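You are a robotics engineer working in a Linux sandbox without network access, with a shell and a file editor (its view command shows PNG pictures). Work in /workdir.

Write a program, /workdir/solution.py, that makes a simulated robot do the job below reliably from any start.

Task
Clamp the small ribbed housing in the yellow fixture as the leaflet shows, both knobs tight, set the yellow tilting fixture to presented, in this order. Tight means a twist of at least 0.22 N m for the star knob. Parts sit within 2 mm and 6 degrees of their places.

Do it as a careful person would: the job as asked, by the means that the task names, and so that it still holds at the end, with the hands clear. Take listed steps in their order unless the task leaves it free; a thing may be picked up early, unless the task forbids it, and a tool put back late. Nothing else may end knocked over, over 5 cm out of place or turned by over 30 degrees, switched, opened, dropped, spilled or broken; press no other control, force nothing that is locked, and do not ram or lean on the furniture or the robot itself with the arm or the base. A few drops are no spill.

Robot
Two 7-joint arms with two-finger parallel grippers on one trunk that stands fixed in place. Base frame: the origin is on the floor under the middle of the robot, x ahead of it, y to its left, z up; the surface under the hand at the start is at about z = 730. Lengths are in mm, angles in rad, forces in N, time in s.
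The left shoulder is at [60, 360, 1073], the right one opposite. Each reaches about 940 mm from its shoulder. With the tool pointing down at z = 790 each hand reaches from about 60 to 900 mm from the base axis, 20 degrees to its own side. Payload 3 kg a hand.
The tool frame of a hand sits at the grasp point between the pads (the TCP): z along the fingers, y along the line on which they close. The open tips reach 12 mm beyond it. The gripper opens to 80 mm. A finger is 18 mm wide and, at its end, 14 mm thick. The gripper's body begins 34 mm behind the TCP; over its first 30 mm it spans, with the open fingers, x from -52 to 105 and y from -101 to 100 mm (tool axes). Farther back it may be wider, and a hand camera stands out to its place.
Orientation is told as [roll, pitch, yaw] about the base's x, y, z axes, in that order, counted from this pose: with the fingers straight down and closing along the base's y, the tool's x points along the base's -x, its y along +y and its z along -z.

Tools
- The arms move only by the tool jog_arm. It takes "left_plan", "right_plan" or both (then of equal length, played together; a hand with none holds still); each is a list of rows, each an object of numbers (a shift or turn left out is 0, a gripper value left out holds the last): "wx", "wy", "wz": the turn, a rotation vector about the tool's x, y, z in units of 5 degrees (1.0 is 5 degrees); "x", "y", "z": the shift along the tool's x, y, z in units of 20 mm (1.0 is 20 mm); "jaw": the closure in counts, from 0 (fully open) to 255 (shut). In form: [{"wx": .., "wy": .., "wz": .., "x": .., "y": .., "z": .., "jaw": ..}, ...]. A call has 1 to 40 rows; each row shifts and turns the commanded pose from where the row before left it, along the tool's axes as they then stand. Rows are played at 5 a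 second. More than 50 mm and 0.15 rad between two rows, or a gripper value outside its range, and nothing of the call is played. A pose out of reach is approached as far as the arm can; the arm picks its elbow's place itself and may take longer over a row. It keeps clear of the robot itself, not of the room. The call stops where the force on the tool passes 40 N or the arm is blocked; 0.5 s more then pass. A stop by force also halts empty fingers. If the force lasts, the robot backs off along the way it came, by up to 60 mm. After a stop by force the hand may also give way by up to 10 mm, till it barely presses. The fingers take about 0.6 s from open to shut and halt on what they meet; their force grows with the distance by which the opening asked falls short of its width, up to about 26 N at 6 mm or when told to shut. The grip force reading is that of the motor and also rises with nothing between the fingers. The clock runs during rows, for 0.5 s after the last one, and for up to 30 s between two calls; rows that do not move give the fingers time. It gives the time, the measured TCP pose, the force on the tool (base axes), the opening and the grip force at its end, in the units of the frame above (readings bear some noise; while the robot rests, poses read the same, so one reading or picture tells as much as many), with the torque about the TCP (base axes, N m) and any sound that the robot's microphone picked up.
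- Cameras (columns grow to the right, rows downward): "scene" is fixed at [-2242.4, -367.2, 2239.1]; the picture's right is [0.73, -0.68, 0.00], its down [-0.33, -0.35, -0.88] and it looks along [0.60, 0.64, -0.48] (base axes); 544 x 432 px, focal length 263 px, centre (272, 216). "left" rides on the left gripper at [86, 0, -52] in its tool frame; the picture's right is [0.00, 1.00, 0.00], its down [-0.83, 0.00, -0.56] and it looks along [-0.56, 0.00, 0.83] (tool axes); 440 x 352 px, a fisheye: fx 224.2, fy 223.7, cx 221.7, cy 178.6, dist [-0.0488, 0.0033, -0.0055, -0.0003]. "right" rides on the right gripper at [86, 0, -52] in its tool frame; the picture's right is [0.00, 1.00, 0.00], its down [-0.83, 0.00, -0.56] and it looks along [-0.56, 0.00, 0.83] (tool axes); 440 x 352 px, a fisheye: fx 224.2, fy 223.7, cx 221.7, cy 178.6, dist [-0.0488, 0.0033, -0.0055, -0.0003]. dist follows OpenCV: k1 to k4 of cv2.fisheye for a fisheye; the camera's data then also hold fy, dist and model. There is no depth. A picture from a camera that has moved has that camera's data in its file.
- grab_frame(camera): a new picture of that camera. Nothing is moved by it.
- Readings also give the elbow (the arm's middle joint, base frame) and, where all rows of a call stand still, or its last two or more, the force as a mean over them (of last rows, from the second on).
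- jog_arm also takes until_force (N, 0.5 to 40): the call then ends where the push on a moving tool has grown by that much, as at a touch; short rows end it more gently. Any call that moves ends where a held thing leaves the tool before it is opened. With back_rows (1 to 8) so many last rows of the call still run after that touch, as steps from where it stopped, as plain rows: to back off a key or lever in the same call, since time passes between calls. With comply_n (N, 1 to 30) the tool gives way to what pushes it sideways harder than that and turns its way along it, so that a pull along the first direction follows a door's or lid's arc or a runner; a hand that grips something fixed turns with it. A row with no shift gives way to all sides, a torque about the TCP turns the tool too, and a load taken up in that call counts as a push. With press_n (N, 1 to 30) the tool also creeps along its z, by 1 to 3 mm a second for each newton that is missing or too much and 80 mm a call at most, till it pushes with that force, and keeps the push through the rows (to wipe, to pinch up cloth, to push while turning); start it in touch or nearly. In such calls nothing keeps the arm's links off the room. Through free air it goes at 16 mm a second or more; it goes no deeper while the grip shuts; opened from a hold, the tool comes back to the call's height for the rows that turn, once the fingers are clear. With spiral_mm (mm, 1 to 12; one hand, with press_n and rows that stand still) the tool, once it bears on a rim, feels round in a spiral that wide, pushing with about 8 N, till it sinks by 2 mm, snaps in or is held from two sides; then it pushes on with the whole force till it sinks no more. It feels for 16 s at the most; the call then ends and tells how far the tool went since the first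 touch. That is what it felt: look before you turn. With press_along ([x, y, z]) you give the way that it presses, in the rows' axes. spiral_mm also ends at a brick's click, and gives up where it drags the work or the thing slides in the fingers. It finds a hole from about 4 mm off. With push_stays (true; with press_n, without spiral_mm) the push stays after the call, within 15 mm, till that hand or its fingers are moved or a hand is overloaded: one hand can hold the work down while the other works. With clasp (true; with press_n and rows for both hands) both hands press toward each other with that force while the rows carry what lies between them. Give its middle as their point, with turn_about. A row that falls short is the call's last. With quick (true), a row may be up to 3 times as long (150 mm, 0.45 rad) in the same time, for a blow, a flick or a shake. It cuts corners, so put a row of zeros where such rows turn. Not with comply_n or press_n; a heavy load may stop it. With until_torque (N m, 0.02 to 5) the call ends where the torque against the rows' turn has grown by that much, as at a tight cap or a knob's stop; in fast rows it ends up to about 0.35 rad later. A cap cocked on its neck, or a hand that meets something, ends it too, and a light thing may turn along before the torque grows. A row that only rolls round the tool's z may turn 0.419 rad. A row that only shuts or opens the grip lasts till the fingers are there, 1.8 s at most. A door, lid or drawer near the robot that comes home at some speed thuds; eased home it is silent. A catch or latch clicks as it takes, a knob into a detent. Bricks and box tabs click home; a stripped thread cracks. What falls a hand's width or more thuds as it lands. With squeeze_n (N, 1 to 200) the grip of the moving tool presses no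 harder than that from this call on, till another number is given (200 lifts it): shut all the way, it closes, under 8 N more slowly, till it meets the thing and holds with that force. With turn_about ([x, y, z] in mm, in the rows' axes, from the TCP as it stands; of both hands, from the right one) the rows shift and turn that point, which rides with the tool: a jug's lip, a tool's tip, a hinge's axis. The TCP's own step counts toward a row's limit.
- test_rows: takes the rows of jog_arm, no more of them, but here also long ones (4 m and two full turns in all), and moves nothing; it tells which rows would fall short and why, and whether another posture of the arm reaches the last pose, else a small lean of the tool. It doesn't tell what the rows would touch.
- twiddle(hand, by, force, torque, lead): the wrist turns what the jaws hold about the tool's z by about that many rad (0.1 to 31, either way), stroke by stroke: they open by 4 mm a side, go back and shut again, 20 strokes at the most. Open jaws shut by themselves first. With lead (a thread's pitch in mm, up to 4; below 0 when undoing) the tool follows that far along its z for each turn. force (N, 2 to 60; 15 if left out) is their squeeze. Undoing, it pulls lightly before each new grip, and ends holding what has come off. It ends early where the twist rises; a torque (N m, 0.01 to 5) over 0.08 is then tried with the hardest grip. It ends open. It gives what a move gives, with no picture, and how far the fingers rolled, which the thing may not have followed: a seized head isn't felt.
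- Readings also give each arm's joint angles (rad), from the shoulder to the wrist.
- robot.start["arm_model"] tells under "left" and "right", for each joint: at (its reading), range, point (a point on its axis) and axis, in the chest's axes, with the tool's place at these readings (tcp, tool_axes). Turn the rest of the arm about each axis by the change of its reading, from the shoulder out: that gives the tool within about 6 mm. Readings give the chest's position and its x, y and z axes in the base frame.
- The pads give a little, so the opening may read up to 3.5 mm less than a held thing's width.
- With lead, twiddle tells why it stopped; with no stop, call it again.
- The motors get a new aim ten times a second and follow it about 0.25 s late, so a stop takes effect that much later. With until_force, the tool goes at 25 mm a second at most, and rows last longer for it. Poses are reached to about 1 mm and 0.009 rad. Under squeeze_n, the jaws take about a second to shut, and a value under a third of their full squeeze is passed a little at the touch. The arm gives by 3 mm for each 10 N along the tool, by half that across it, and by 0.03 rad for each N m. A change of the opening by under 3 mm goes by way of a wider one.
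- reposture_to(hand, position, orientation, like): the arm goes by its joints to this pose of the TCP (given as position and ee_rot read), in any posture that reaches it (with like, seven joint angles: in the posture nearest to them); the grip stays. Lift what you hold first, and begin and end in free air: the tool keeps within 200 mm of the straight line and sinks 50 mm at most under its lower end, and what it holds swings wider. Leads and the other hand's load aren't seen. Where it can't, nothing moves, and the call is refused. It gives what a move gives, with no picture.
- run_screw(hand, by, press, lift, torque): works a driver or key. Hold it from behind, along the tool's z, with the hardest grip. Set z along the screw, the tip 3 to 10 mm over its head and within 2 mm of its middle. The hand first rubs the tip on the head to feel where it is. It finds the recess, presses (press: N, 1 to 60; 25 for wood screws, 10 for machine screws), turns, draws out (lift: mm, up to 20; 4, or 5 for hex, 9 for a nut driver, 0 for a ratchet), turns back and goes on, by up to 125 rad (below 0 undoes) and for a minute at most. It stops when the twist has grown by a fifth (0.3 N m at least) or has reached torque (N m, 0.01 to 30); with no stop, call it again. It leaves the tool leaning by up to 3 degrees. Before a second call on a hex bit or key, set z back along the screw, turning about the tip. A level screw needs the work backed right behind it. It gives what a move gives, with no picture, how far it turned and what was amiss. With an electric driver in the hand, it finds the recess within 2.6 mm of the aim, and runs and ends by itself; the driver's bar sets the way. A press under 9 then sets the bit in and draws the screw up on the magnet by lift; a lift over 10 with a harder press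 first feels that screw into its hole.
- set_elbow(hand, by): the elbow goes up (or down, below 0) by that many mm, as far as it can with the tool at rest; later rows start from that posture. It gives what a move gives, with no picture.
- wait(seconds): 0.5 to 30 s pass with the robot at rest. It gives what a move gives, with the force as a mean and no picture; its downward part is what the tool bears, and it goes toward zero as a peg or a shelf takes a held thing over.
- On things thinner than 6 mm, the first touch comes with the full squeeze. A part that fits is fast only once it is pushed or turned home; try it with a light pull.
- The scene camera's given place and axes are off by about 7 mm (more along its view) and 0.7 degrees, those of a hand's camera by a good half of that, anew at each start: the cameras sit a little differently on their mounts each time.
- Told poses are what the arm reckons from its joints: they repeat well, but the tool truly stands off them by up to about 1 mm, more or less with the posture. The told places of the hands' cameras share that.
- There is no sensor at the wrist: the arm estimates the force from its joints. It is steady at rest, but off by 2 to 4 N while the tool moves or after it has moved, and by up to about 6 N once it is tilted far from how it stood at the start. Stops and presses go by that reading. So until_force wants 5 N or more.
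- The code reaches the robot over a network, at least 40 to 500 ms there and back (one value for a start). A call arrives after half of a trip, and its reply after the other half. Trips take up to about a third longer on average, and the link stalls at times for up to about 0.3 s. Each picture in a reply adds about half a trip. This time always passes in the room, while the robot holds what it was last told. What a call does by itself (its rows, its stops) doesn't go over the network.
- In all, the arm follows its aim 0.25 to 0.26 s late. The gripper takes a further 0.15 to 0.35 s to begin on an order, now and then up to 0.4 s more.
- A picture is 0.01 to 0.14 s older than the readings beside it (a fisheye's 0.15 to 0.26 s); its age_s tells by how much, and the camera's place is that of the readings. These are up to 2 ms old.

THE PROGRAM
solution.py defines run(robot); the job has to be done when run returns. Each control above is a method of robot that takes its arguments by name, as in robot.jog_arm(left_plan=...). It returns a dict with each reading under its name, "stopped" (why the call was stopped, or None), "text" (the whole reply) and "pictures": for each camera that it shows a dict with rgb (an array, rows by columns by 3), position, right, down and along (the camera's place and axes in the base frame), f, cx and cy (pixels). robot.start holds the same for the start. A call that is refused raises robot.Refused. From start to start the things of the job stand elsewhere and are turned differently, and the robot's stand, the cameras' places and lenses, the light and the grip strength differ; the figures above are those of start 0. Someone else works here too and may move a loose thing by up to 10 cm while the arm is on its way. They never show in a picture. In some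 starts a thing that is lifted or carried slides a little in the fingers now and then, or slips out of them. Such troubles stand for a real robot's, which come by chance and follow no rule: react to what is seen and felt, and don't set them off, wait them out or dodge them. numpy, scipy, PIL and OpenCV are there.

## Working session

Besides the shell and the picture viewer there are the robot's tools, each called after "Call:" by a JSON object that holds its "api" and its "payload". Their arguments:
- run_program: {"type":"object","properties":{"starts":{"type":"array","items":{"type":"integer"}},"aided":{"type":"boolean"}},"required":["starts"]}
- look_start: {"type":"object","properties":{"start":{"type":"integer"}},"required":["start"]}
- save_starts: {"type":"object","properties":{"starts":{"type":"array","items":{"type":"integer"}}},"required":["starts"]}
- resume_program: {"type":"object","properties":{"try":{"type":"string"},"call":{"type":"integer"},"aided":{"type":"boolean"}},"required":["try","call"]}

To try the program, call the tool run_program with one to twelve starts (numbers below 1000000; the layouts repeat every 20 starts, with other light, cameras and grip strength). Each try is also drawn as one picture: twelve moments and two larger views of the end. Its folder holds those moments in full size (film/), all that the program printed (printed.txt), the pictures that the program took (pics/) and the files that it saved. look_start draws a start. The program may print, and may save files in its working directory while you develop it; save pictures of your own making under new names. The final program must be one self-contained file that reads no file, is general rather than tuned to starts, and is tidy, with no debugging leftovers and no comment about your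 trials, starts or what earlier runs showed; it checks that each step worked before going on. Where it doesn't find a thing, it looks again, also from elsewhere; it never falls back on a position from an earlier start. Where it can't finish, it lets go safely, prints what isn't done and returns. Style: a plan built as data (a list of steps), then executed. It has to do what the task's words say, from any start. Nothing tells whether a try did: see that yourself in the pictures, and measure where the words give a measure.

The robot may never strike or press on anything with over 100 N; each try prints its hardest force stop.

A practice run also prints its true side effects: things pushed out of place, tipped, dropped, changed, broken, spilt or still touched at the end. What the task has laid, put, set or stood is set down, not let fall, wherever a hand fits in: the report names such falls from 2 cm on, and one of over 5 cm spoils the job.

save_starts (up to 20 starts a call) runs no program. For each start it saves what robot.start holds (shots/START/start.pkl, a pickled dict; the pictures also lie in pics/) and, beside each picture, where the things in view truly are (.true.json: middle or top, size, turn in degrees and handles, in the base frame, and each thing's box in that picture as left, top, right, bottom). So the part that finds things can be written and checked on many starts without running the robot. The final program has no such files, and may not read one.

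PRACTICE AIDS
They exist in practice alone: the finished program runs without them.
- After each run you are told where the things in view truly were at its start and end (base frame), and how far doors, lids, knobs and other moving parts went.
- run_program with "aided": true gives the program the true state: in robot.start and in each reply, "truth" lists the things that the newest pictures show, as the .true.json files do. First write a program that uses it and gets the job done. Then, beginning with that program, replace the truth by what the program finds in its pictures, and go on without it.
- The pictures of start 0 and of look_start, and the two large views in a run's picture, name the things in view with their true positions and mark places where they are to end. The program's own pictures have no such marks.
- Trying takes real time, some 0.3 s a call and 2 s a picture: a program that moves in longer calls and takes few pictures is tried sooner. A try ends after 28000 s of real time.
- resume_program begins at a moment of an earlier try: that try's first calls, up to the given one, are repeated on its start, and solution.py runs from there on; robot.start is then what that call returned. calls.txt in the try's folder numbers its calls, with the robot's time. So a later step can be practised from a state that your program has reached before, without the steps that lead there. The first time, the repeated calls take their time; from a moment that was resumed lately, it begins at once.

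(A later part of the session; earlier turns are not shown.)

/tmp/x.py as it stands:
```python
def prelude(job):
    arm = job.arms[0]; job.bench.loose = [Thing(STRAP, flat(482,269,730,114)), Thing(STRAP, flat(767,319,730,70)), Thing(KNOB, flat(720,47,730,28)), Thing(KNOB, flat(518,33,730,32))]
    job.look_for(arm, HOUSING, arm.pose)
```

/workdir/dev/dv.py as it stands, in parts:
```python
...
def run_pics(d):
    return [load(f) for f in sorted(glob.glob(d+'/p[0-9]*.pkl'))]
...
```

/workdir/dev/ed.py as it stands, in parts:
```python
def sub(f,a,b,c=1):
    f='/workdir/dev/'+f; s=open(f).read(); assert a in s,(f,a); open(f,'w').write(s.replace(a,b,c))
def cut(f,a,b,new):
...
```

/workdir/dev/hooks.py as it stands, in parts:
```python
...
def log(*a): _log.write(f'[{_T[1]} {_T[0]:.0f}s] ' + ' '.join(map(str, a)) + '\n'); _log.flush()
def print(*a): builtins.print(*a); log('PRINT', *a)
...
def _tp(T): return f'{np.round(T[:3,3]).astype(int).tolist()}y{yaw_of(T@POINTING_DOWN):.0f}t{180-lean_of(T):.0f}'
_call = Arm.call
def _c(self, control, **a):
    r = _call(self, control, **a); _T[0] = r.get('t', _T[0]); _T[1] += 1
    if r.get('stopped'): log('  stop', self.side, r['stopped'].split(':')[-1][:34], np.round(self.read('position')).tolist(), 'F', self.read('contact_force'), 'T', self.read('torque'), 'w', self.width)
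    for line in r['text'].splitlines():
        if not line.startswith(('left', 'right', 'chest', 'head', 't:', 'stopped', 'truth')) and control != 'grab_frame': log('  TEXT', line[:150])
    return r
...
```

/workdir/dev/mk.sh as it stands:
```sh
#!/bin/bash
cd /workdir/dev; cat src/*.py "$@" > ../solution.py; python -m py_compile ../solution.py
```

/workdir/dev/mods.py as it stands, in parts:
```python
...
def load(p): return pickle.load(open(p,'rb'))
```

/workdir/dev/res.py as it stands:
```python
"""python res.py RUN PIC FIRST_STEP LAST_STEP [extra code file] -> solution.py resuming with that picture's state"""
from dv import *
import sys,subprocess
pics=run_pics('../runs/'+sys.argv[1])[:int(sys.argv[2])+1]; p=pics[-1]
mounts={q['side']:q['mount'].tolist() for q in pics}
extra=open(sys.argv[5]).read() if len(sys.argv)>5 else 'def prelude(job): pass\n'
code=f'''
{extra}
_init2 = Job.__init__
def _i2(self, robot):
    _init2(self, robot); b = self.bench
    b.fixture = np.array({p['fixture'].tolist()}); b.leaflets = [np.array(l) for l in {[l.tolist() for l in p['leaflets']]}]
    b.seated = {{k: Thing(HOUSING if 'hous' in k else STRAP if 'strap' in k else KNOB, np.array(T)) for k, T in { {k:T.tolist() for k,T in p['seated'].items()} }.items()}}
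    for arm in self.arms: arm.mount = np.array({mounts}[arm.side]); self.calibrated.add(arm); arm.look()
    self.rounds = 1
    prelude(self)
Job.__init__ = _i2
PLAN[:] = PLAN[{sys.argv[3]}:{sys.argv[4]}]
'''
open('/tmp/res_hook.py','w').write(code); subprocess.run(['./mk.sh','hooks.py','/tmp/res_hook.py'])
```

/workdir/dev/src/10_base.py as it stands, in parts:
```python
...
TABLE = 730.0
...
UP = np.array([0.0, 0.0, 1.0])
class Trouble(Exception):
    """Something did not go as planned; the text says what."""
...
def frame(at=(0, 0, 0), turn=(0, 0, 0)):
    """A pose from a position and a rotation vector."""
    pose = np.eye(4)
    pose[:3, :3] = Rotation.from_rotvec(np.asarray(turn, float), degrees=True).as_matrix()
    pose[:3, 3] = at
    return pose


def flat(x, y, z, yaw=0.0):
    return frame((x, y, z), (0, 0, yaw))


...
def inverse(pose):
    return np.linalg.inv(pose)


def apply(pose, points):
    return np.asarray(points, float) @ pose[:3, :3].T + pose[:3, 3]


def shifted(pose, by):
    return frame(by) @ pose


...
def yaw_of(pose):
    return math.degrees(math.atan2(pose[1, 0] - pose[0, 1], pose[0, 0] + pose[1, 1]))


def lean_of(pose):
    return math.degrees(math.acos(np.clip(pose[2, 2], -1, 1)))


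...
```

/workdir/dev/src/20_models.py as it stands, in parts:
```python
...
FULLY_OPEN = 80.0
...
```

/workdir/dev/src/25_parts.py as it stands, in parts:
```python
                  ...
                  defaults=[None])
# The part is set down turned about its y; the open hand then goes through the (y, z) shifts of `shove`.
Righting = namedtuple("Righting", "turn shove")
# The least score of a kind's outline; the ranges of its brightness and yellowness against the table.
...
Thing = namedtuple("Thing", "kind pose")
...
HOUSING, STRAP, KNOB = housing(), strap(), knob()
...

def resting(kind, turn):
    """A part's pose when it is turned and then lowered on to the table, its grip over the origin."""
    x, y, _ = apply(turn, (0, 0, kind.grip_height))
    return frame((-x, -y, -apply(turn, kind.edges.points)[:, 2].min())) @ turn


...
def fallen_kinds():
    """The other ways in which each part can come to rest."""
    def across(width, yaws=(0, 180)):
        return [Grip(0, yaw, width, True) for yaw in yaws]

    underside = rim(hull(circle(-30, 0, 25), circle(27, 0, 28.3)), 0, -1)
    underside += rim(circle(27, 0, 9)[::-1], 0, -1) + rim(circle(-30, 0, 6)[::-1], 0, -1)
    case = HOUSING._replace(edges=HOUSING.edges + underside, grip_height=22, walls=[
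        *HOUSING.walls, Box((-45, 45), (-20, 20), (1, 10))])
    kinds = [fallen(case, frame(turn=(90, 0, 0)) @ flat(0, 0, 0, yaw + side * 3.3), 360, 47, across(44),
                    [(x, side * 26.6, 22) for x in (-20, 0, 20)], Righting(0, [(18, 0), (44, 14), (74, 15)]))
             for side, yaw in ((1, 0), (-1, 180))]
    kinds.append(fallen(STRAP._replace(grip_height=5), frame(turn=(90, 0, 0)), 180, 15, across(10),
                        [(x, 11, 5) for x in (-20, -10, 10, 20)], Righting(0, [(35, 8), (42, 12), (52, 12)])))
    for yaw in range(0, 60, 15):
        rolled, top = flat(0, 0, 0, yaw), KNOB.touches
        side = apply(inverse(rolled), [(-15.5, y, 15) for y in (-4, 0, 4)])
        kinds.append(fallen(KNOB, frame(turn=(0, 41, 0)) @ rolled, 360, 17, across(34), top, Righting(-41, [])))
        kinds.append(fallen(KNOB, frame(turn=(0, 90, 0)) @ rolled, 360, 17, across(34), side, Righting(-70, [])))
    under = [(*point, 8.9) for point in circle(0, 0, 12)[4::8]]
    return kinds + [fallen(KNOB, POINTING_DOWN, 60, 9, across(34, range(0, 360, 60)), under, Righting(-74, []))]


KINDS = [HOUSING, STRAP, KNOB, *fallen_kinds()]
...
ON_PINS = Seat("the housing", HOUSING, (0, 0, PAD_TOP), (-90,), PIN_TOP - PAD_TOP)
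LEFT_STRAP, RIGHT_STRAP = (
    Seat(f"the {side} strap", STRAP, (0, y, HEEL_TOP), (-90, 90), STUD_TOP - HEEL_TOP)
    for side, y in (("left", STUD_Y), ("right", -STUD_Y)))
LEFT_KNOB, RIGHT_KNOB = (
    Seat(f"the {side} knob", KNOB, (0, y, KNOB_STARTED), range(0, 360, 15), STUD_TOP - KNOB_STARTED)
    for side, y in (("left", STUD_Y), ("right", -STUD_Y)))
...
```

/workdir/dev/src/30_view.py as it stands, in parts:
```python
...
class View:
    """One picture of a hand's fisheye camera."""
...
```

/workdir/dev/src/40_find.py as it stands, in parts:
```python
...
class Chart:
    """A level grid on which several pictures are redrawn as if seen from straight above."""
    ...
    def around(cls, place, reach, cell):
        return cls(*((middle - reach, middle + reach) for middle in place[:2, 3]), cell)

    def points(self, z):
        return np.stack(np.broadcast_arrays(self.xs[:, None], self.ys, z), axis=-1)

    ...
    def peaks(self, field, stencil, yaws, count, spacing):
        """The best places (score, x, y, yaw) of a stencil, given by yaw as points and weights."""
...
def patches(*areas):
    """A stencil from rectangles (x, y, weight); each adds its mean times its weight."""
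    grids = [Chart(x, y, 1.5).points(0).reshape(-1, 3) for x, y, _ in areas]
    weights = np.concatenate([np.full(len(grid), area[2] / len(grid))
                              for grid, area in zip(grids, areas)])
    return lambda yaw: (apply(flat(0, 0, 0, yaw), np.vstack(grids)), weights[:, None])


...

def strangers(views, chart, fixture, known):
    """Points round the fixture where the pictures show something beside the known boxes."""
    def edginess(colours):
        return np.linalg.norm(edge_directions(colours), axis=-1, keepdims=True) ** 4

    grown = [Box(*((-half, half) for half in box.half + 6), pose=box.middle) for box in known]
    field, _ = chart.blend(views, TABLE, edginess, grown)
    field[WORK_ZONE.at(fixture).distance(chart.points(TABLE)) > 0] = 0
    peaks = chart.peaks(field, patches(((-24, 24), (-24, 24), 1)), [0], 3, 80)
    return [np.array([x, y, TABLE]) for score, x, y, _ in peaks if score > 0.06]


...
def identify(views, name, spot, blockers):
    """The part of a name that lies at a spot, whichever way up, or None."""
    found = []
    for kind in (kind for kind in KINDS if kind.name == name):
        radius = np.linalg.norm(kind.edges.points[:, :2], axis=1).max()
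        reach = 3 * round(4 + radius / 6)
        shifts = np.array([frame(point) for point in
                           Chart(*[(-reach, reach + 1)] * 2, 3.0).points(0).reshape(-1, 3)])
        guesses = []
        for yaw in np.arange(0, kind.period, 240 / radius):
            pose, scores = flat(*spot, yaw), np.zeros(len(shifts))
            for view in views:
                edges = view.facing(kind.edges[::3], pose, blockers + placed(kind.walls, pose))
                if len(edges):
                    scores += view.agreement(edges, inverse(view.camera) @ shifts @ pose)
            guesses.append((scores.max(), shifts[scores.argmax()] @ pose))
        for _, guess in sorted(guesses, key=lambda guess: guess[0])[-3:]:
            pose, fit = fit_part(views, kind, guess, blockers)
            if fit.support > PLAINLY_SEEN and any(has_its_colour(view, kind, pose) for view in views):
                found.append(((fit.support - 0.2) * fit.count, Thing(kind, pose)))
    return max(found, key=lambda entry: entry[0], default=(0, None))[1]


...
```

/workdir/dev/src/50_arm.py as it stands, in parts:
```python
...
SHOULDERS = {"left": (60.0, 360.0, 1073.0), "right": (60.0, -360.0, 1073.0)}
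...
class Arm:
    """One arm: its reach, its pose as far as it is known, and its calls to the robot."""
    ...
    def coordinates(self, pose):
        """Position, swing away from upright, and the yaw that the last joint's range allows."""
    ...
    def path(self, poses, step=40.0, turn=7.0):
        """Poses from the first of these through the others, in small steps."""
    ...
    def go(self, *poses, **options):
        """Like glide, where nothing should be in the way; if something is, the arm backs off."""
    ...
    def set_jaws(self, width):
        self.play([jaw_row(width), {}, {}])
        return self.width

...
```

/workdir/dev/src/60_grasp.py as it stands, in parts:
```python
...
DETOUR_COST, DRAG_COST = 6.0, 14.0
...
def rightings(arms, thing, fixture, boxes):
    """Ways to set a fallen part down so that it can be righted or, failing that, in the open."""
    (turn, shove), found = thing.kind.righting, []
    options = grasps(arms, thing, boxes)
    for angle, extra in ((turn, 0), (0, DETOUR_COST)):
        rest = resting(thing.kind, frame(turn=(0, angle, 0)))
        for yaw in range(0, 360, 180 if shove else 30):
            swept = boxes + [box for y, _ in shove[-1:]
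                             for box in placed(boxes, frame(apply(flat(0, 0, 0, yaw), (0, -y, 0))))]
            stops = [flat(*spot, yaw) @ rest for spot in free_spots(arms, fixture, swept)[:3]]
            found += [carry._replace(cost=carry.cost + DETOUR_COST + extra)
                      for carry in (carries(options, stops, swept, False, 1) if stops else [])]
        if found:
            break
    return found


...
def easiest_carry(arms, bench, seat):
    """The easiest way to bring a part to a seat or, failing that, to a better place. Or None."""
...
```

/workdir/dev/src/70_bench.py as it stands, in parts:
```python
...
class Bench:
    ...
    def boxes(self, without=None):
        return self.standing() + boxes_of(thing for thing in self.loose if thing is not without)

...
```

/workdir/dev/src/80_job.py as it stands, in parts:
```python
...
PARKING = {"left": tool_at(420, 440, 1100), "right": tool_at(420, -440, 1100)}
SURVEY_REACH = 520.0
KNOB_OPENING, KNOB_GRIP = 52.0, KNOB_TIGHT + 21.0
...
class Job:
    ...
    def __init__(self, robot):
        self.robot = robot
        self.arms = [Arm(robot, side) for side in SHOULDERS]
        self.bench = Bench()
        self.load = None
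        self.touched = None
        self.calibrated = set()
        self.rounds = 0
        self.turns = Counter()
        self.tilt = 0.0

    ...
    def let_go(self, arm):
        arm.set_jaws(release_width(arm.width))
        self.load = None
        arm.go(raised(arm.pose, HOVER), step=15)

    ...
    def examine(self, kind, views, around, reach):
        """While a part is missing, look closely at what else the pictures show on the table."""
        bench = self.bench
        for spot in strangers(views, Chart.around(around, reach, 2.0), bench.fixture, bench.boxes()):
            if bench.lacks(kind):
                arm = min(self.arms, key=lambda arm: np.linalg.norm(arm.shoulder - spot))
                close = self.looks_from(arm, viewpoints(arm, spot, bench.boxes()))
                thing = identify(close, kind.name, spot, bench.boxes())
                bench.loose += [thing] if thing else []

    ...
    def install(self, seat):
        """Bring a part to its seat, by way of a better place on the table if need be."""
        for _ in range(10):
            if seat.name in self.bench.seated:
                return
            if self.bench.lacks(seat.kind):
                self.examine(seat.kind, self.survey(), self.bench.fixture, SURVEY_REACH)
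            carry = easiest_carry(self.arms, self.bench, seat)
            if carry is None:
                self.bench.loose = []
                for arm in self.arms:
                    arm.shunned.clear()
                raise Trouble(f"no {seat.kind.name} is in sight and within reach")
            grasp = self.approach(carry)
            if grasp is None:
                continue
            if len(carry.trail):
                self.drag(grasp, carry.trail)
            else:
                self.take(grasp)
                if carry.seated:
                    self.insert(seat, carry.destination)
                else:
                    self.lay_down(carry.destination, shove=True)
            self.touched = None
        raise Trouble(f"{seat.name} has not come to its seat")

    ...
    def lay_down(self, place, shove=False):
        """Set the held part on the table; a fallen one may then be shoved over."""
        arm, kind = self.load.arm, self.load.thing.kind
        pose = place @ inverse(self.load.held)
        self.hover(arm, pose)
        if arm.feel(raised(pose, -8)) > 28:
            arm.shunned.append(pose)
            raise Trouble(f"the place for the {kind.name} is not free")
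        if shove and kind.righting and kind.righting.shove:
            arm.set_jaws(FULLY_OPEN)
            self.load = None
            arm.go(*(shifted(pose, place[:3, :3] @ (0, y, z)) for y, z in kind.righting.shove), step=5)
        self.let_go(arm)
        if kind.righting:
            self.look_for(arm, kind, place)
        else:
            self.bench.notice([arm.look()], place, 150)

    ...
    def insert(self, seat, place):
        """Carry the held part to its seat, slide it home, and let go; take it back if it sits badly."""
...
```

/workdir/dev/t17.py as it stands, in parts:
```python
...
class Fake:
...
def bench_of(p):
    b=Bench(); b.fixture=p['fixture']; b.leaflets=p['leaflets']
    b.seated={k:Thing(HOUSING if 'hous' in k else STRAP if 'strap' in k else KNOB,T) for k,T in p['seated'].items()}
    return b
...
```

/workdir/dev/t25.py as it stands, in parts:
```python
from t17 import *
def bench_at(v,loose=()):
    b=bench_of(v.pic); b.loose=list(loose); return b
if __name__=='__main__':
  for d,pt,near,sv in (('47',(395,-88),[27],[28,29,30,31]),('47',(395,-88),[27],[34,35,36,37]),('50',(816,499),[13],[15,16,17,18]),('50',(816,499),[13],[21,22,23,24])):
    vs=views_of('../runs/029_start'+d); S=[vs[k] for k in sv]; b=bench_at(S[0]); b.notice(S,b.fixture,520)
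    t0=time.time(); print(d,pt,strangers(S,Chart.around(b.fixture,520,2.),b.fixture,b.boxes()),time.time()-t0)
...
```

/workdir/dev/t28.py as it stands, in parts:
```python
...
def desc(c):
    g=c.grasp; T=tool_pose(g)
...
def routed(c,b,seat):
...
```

```bash
cd /workdir/dev
python - <<'E'
import sys; sys.path.insert(0,'/workdir/dev')
from ed import *
sub('src/25_parts.py','''# The part is set down turned about its y; the open hand then goes through the (y, z) shifts of `shove`.
Righting = namedtuple("Righting", "turn shove")''','''# The part is set down turned by a rotation vector. The jaws then go to their `opening`, and the
# hand through the (y, z) shifts of `shove`, so that a finger tips the part over.
Righting = namedtuple("Righting", "turn opening shove", defaults=[None, ()])''')
sub('src/25_parts.py','Righting(0, [(18, 0), (44, 14), (74, 15)])','Righting((-42, 0, 0), 60, [(45, 0)])')
sub('src/25_parts.py','Righting(0, [(35, 8), (42, 12), (52, 12)])','Righting((0, 0, 0), 80, [(35, 8), (42, 12), (52, 12)])')
for a in (41,70,74): sub('src/25_parts.py',f'Righting(-{a}, [])',f'Righting((0, -{a}, 0))')
sub('src/60_grasp.py','''    (turn, shove), found = thing.kind.righting, []''','''    (turn, _, shove), found = thing.kind.righting, []''')
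sub('src/60_grasp.py','''    for angle, extra in ((turn, 0), (0, DETOUR_COST)):
        rest = resting(thing.kind, frame(turn=(0, angle, 0)))''','''    for rest, extra in ((resting(thing.kind, frame(turn=turn)), 0), (np.eye(4), DETOUR_COST)):''')
sub('src/80_job.py','''            arm.set_jaws(FULLY_OPEN)
            self.load = None
            arm.go(*(shifted(pose, place[:3, :3] @ (0, y, z)) for y, z in kind.righting.shove), step=5)
        self.let_go(arm)''','''            arm.set_jaws(kind.righting.opening)
            self.load = None
            shifts = apply(flat(0, 0, 0, yaw_of(place)), [(0, y, z) for y, z in kind.righting.shove])
            arm.go(*(shifted(arm.pose, shift + UP) for shift in shifts), step=5)
        self.let_go(arm)''')
sub('src/80_job.py','''        for _ in range(10):
            if seat.name in self.bench.seated:
                return
''','''        while seat.name not in self.bench.seated:
            self.attempts[seat.name] += 1
            if self.attempts[seat.name] > MOST_ATTEMPTS:
                raise Trouble(f"{seat.name} has not come to its seat")
''')
sub('src/80_job.py','''            self.touched = None
        raise Trouble(f"{seat.name} has not come to its seat")
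''','''            self.touched = None
''')
sub('src/80_job.py','''        self.turns = Counter()
''','''        self.attempts, self.turns = Counter(), Counter()
''')
sub('src/80_job.py','SURVEY_REACH = 520.0','SURVEY_REACH, MOST_ATTEMPTS = 520.0, 14')
sub('hooks.py',"    if r.get('stopped')","    if _T[0] - _T0.setdefault('t', _T[0]) > LIMIT[0]: log('ABORT'); raise SystemExit('time limit')\n    if r.get('stopped')")
sub('hooks.py',"_call = Arm.call","_T0 = {}; LIMIT = [950]\n_call = Arm.call")
E
cat > t29.py <<'E'
from t28 import *
from t14 import views_of
from t17 import bench_of
b=bench_of(run_pics('../runs/032_start50')[5]); arms=[Arm(Fake(),s) for s in SHOULDERS]
for i in (3,4,5,6,7,14):
  for yaw in (0,40,100,170,260):
    k=KINDS[i]; b.loose=[Thing(k,flat(420,100,730,yaw))]; seat={'housing':ON_PINS,'strap':LEFT_STRAP,'knob':LEFT_KNOB}[k.name]
    t0=time.time(); c=easiest_carry(arms,b,seat); D=c.destination@inverse(c.grasp.held)
    print(i,yaw,desc(c),routed(c,b,seat),round(lean_of(c.destination)),D[:3,3].round(),arms[0].coordinates(D)[3:].round(),round(time.time()-t0,1))
E
python t29.py; grep -n "  pic" ../runs/032_start50/log.txt | sed -n 17,22p
```

```text
3 0 l-0S:6.0  42 [390.  34. 783.] [-42.  -0.   0.   0.] 0.2
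3 40 l-0S:6.0  42 [390.  34. 783.] [-42.  -0.   0.   0.] 0.1
3 100 l-0S:6.1  42 [390.  28. 783.] [42. -0.  0. -0.] 0.1
3 170 l-0S:6.0  42 [390.  34. 783.] [-42.  -0.   0.   0.] 0.2
3 260 l-0S:6.0  42 [390.  34. 783.] [-42.  -0.   0.   0.] 0.1
4 0 l-0S:6.0  42 [390.  34. 783.] [-42.  -0.   0.   0.] 0.1
4 40 l-0S:6.0  42 [390.  34. 783.] [-42.  -0.   0.   0.] 0.1
4 100 l-0S:6.1  42 [390.  28. 783.] [42. -0.  0. -0.] 0.1
4 170 l-0S:6.0  42 [390.  34. 783.] [-42.  -0.   0.   0.] 0.1
4 260 l-0S:6.0  42 [390.  34. 783.] [-42.  -0.   0.   0.] 0.1
5 0 l-0S:6.1  0 [390.  31. 750.] [ 0. -0.  0.  0.] 0.1
5 40 l-0S:6.1  0 [390.  31. 750.] [ 0. -0.  0.  0.] 0.1
5 100 l-0S:6.1  0 [390.  31. 750.] [-0. -0.  0. -0.] 0.1
5 170 l-0S:6.1  0 [390.  31. 750.] [ 0. -0.  0.  0.] 0.1
5 260 l-0S:6.1  0 [390.  31. 750.] [ 0. -0.  0.  0.] 0.1
6 0 l-0S:6.0  41 [392.  29. 750.] [ 20.  36.  -0. -30.] 0.2
6 40 l-0S:6.0  41 [392.  29. 750.] [ 20.  36.  -0. -30.] 0.2
6 100 l-0S:6.0  41 [392.  29. 750.] [ 20.  36.  -0. -30.] 0.3
6 170 l-0S:6.0  41 [392.  29. 750.] [ 20.  36.  -0. -30.] 0.2
6 260 r-0S:6.3  41 [391.  -6. 750.] [-36.  21.   0.  60.] 0.3
7 0 l-20S:9.7  70 [393.  29. 752.] [ 25.  43.  -0. -30.] 2.1
7 40 l-20S:9.7  70 [393.  29. 752.] [ 25.  43.  -0. -30.] 2.0
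7 100 l-20S:9.7  70 [393.  29. 752.] [ 25.  43.  -0. -30.] 1.1
7 170 l-20S:9.7  70 [393.  29. 752.] [ 25.  43.  -0. -30.] 2.0
7 260 r-20S:10.0  70 [392.  -6. 752.] [-43.  25.   0.  60.] 1.3
14 0 l45S:11.2  74 [386.  -3. 754.] [-25. -15.   0. -60.] 5.7
14 40 l45S:11.2  74 [386.  -3. 754.] [-25. -15.   0. -60.] 5.9
14 100 l45S:11.2  74 [386.  -3. 754.] [-25. -15.   0. -60.] 5.7
14 170 l45S:11.2  74 [386.  -3. 754.] [-25. -15.   0. -60.] 6.0
14 260 l45S:11.2  74 [386.  -3. 754.] [-25. -15.   0. -60.] 5.6
46:[82 293s]   pic 16 examine right [348, -17, 830]y0t0
47:[85 299s]   pic 17 examine right [348, -16, 830]y100t0
48:[88 304s]   pic 18 examine right [348, -17, 830]y-160t0
52:[92 326s]   pic 19 approach right [382, -23, 843]y170t0
61:[109 363s]   pic 20 look_for right [388, -49, 940]y-0t20
62:[112 368s]   pic 21 look_for right [391, -49, 1030]y60t20
```

```bash
cd /workdir/dev; cat > /tmp/x.py <<'E'
LIMIT[0] = 260
def prelude(job):
    job.bench.loose = [Thing(KINDS[3], flat(382,-23,730,170)), Thing(STRAP, flat(482,269,730,114)), Thing(STRAP, flat(767,319,730,70)), Thing(KNOB, flat(720,47,730,28)), Thing(KNOB, flat(518,33,730,32))]
E
python res.py 032_start50 18 2 3 /tmp/x.py; sed -n 134,139p ../runs/032_start50/calls.txt; head -3 ../runs/032_start50/calls.txt
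```

```text
134 299.1 s grab_frame
135 299.7 s test_rows
136 304.1 s jog_arm
137 304.4 s grab_frame
138 321.9 s test_rows
139 323.8 s jog_arm
1 1.9 s test_rows
2 3.8 s jog_arm
3 4.2 s test_rows
```

Call:
{"api": "resume_program", "payload": {"try": "032_start50", "call": 137, "aided": true}}

```text
start 50: the program crashed; ended at 309 s after 4 calls; force stops 0; side effects: none; picture: runs/033_start50/film.png
truly, at the start (base frame, mm): small ribbed housing middle [680.0, 495.0, 752.0], turned 38.0 degrees; clamp strap middle [765.0, 320.0, 735.0], turned 70.0 degrees; clamp strap middle [482.0, 269.0, 735.0], turned -67.0 degrees; star knob middle [719.0, 47.0, 740.0], turned 149.0 degrees; star knob middle [517.0, 32.0, 740.0], turned 33.0 degrees; yellow tilting fixture middle [631.0, 218.0, 795.0], turned to -0.0 degrees (shut 0.0, open 40.0); oil seal middle [588.0, -203.0, 736.0], turned -90.0 degrees; wide bore plug middle [673.0, -203.0, 738.0], turned -90.0 degrees
truly, at the end (base frame, mm): small ribbed housing middle [388.0, -24.0, 757.0], turned -180.0 degrees; clamp strap middle [765.0, 320.0, 735.0], turned 70.0 degrees; clamp strap middle [482.0, 269.0, 735.0], turned -67.0 degrees; star knob middle [719.0, 47.0, 740.0], turned 149.0 degrees; star knob middle [517.0, 32.0, 740.0], turned 33.0 degrees; yellow tilting fixture middle [631.0, 218.0, 795.0], turned to -0.0 degrees (shut 0.0, open 40.0); oil seal middle [588.0, -203.0, 736.0], turned -90.0 degrees; wide bore plug middle [673.0, -203.0, 738.0], turned -90.0 degrees
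truly, parts that move: yellow tilting fixture turns from 0 (shut) to 40 (open) degrees: -0 at the start, -0 to -0 on the way, -0 at the end
time limit
```

```bash
cd /workdir/dev; cut -c1-190 ../runs/033_start50/log.txt | grep -v "  pic" | head -75
```

```text
[2 0s] install the housing
[2 0s]   easiest_carry housing3 [382, -23, 730]y170 right [382, -23, 782]y-10t0 (0, 180, 44, True) open 68 -> stage [390, -18, 745]y180 cost 6.0 
[2 0s] approach 
[4 308s] ABORT
```

```bash
cd /workdir/dev; sed -i "s/if _T\[0\] - _T0.setdefault/if _T[0] and _T[0] - _T0.setdefault/" hooks.py; python res.py 032_start50 18 2 3 /tmp/x.py
```

```text
(no output)
```

Call:
{"api": "resume_program", "payload": {"try": "032_start50", "call": 137, "aided": true}}

```text
start 50: the program crashed; ended at 572 s after 107 calls; force stops 0; side effects: none; picture: runs/034_start50/film.png
truly, at the start (base frame, mm): small ribbed housing middle [680.0, 495.0, 752.0], turned 38.0 degrees; clamp strap middle [765.0, 320.0, 735.0], turned 70.0 degrees; clamp strap middle [482.0, 269.0, 735.0], turned -67.0 degrees; star knob middle [719.0, 47.0, 740.0], turned 149.0 degrees; star knob middle [517.0, 32.0, 740.0], turned 33.0 degrees; yellow tilting fixture middle [631.0, 218.0, 795.0], turned to -0.0 degrees (shut 0.0, open 40.0); oil seal middle [588.0, -203.0, 736.0], turned -90.0 degrees; wide bore plug middle [673.0, -203.0, 738.0], turned -90.0 degrees
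truly, at the end (base frame, mm): small ribbed housing middle [381.0, -54.0, 752.0], turned 178.0 degrees; clamp strap middle [765.0, 320.0, 735.0], turned 70.0 degrees; clamp strap middle [482.0, 269.0, 735.0], turned -67.0 degrees; star knob middle [719.0, 47.0, 740.0], turned 149.0 degrees; star knob middle [517.0, 32.0, 740.0], turned 33.0 degrees; yellow tilting fixture middle [631.0, 218.0, 795.0], turned to -0.0 degrees (shut 0.0, open 40.0)
truly, parts that move: yellow tilting fixture turns from 0 (shut) to 40 (open) degrees: -0 at the start, -0 to -0 on the way, -0 at the end
  trouble: something slipped from the right hand
  trouble: something slipped from the left hand
time limit
```

```bash
cd /workdir/dev; cut -c1-190 ../runs/034_start50/log.txt | grep -v "  pic" | head -75
```

```text
[2 0s] install the housing
[2 0s]   easiest_carry housing3 [382, -23, 730]y170 right [382, -23, 782]y-10t0 (0, 180, 44, True) open 68 -> stage [390, -18, 745]y180 cost 6.0 
[2 0s] approach 
[6 316s]   notice s[482, 269, 730]y114 s[767, 319, 730]y70 k[720, 47, 730]y28 k[518, 33, 730]y32 
[6 316s] look_for 
[13 326s] examine 
[13 326s]   strangers [[352.0, -19.0], [438.0, -17.0]] 
[22 342s]   identify ('housing3', '[387, -24, 730]y180') (13.6)
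[22 342s]   easiest_carry housing3 [387, -24, 730]y180 right [387, -24, 782]y-0t0 (0, 180, 44, True) open 68 -> stage [390, -18, 745]y180 cost 6.0 
[22 342s] approach 
[26 365s]   notice h[387, -24, 730]y-180 s[482, 269, 730]y114 s[767, 319, 730]y70 k[517, 32, 730]y34 k[720, 47, 730]y28 
[26 365s] take 
[28 371s]   feel left 0.0 
[30 376s]   stop right  the held thing left the tool; the [387.0, -24.0, 842.0] F [-0.4  0.8 -0.5] T [ 0.02  0.05 -0.06] w 0.0
[30 376s] PRINT   trouble: something slipped from the right hand
[30 376s] recover 
[30 376s] look_for 
[37 385s] examine 
[37 385s]   strangers [[434.0, -16.0], [348.0, -18.0]] 
[46 400s]   identify ('housing3', '[385, -25, 730]y-180') (12.5)
[46 400s] install the housing
[46 400s]   easiest_carry housing3 [385, -25, 730]y-180 right [385, -25, 782]y0t0 (0, 180, 44, True) open 68 -> stage [390, -18, 745]y180 cost 6.0 
[46 400s] approach 
[50 422s]   notice h[385, -25, 730]y-180 s[482, 269, 730]y114 s[767, 319, 730]y70 k[517, 32, 730]y34 k[720, 47, 730]y28 
[50 422s] take 
[52 428s]   feel left 0.0 
[54 432s] lay_down 
[59 441s]   stop right  the force on the tool changed by  [390.0, -52.0, 786.0] F [ 0.2 -2.1  0.6] T [ 0.04 -0.11  0.04] w 43.7
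[60 443s]   stop right  the force on the tool changed by  [390.0, -52.0, 786.0] F [-0.5 -1.2  0.5] T [ 0.21 -0.08  0.11] w 43.7
[60 443s]   feel left 11.7 
[64 451s] look_for 
[71 461s] examine 
[71 461s]   strangers [[440.0, -58.0], [360.0, -56.0]] 
[80 477s]   identify None (16.5)
[89 512s]   identify ('housing0', '[389, -54, 730]y-178') (14.4)
[89 512s]   easiest_carry housing0 [389, -54, 730]y-178 left [389, -54, 768]y-178t0 (0, 0, 55, True) open 79 -> seat [629, 231, 790]y-90 cost 0.8 
[89 512s] approach 
[94 542s]   notice h[390, -55, 730]y-178 s[482, 269, 730]y114 s[767, 319, 730]y70 k[518, 30, 730]y33 k[720, 47, 730]y28 
[94 542s] take 
[96 548s]   feel left 0.0 
[98 552s]   stop left  the held thing left the tool; the [389.0, -54.0, 829.0] F [ 0.   0.2 -1.2] T [ 0.17 -0.08 -0.01] w 0.0
[98 552s] PRINT   trouble: something slipped from the left hand
[98 552s] recover 
[98 552s] look_for 
[105 566s] examine 
[105 566s]   strangers [[432.0, -57.0], [352.0, -55.0]] 
[107 572s] ABORT
```

```bash
cd /workdir/dev; python - <<'E'
import sys; sys.path.insert(0,'/workdir/dev')
from ed import *
sub('src/40_find.py','''def strangers(views, chart, fixture, known):
    """Points round the fixture where the pictures show something beside the known boxes."""''','''def strangers(views, chart, fixture, known, size):
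    """Points round the fixture where the pictures show something of a size that is not known."""''')
sub('src/40_find.py','''    peaks = chart.peaks(field, patches(((-24, 24), (-24, 24), 1)), [0], 3, 80)
    return [np.array([x, y, TABLE]) for score, x, y, _ in peaks if score > 0.06]''','''    window = patches(*(((-half, half), (-half, half), half / size / 3)
                       for half in (0.75 * size, size, 1.25 * size)))
    return [np.array([x, y, TABLE]) for score, x, y, _ in chart.peaks(field, window, [0], 3, 2 * size)
            if score > 0.05]''')
sub('src/40_find.py','''        radius = np.linalg.norm(kind.edges.points[:, :2], axis=1).max()
''','''        radius = radius_of(kind)
''')
sub('src/25_parts.py','''def resting(''','''def radius_of(kind):
    return np.linalg.norm(kind.edges.points[:, :2], axis=1).max()


def resting(''')
sub('src/80_job.py','''        bench = self.bench
        for spot in strangers(views, Chart.around(around, reach, 2.0), bench.fixture, bench.boxes()):''','''        bench, chart = self.bench, Chart.around(around, reach, 2.0)
        for spot in strangers(views, chart, bench.fixture, bench.boxes(), radius_of(kind)):''')
E
cat > t30.py <<'E'
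from t25 import *
import re
for d,kind in (('034_start50',HOUSING),('031_start47',STRAP),('032_start50',HOUSING)):
    vs=[]
    for k,f in enumerate(sorted(glob.glob(f'../runs/{d}/p[0-9]*.pkl'))[:30]):
        p=load(f)
        if p['tag']=='look_for': v=View(p,types.SimpleNamespace(mount=p['mount'],side=p['side']),p['width']); v.pic=p; vs.append(v)
    for S in zip(vs[::2],vs[1::2]):
        b=bench_at(S[0],[Thing(STRAP, flat(482,269,730,114)), Thing(STRAP, flat(767,319,730,70)), Thing(KNOB, flat(720,47,730,28)), Thing(KNOB, flat(518,33,730,32))] if kind is HOUSING else [])
        print(d,[s[:2].round().tolist() for s in strangers(S,Chart.around(S[0].tool,200,2.),b.fixture,b.boxes(),radius_of(kind))],[t['centre'] for t in S[0].pic['truth'] if kind.name in t['name']])
E
python t30.py; grep -nE "install|  pic (2[6-9])|notice" ../runs/029_start41/log.txt | cut -c1-150 | sed -n 6,16p; awk '$2>185 && $2<215' ../runs/029_start41/calls.txt | tr '\n' ';'
```

```text
034_start50 [[388.0, -22.0]] [[388.0, -24.0, 757.0]]
034_start50 [[396.0, -21.0]] [[386.0, -25.0, 757.0]]
034_start50 [[400.0, -56.0]] [[389.0, -54.0, 752.0]]
034_start50 [[392.0, -51.0]] [[381.0, -54.0, 752.0]]
031_start47 [[383.0, 55.0], [401.0, -85.0]] [[629.0, 161.0, 839.0], [395.0, -88.0, 741.0]]
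031_start47 [[381.0, 91.0], [389.0, -25.0]] [[388.0, -24.0, 735.0]]
032_start50 [[839.0, 499.0]] [[816.0, 499.0, 757.0]]
032_start50 [[818.0, 517.0]] [[804.0, 520.0, 757.0]]
032_start50 [[381.0, -27.0]] [[383.0, -23.0, 757.0]]
032_start50 [[404.0, -5.0]] [[392.0, -10.0, 757.0]]
032_start50 [[399.0, 9.0]] [[388.0, 7.0, 757.0]]
72:[83 157s] install the right strap
76:[87 166s]   notice s[705, 102, 730]y54 k[650, -203, 730]y4 k[599, -306, 730]y1 
84:[100 192s]   notice s[379, -11, 730]y119 k[650, -203, 730]y4 k[599, -306, 730]y1 
88:[106 204s]   notice s[382, -11, 730]y119 k[650, -203, 730]y4 k[599, -306, 730]y1 
95:[115 219s]   pic 26 aim right [579, -50, 889]y89t0
98:[117 221s]   pic 27 aim right [579, -49, 879]y89t0
105:[123 233s]   pic 28 check_seat right [579, -49, 908]y89t0
108:[123 233s] install the left knob
111:[129 245s]   pic 29 approach right [599, -306, 812]y-170t0
112:[129 245s]   notice k[652, -203, 730]y5 k[599, -306, 730]y2 
140:[187 392s] install the right knob
96 186.7 s jog_arm;97 188.1 s jog_arm;98 189.9 s jog_arm;99 191.8 s jog_arm;100 192.3 s grab_frame;101 193.3 s test_rows;102 197.3 s jog_arm;103 197.8 s test_rows;104 199.8 s jog_arm;105 204.5 s jog_arm;106 204.9 s grab_frame;107 206.8 s jog_arm;108 210.2 s jog_arm;109 212.2 s jog_arm;110 214.2 s jog_arm;111 214.6 s grab_frame;
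```

```bash
cd /workdir/dev; ls; ls src; wc -l src/*; cat mk.sh; ls /workdir/runs | tail -5
```

```text
a.png
b.png
ba.py
c.png
c1.py
c2.py
c3.py
c4.py
c5.py
dv.py
e1.py
e2.py
e3.py
e4.py
e5.py
e6.py
ed.py
g1.py
g2.py
g3.py
geo.py
grp0.png
grp1.png
grp2.png
grp3.png
held.pkl
hooks.py
layouts.pkl
layouts.py
lib.py
mk.sh
mods.py
off6L.npy
res.py
show.py
src
src_v1
t1.py
t10.py
t11.py
t12.py
t13.py
t14.py
t15.py
t16.py
t17.py
t18.py
t19.py
t2.py
t20.py
t21.py
t22.py
t23.py
t24.py
t25.py
t26.py
t27.py
t28.py
t29.py
t3.py
t30.py
t4.py
t5.py
t6.py
t7.py
t8.py
t9.py
x1.py
x2.py
10_base.py
20_models.py
25_parts.py
30_view.py
40_find.py
50_arm.py
60_grasp.py
70_bench.py
80_job.py
90_plan.py
  216 src/10_base.py
  110 src/20_models.py
  144 src/25_parts.py
  143 src/30_view.py
  262 src/40_find.py
  275 src/50_arm.py
  232 src/60_grasp.py
   77 src/70_bench.py
  400 src/80_job.py
   37 src/90_plan.py
 1896 total
#!/bin/bash
cd /workdir/dev; cat src/*.py "$@" > ../solution.py; python -m py_compile ../solution.py
030_start56
031_start47
032_start50
033_start50
034_start50
```

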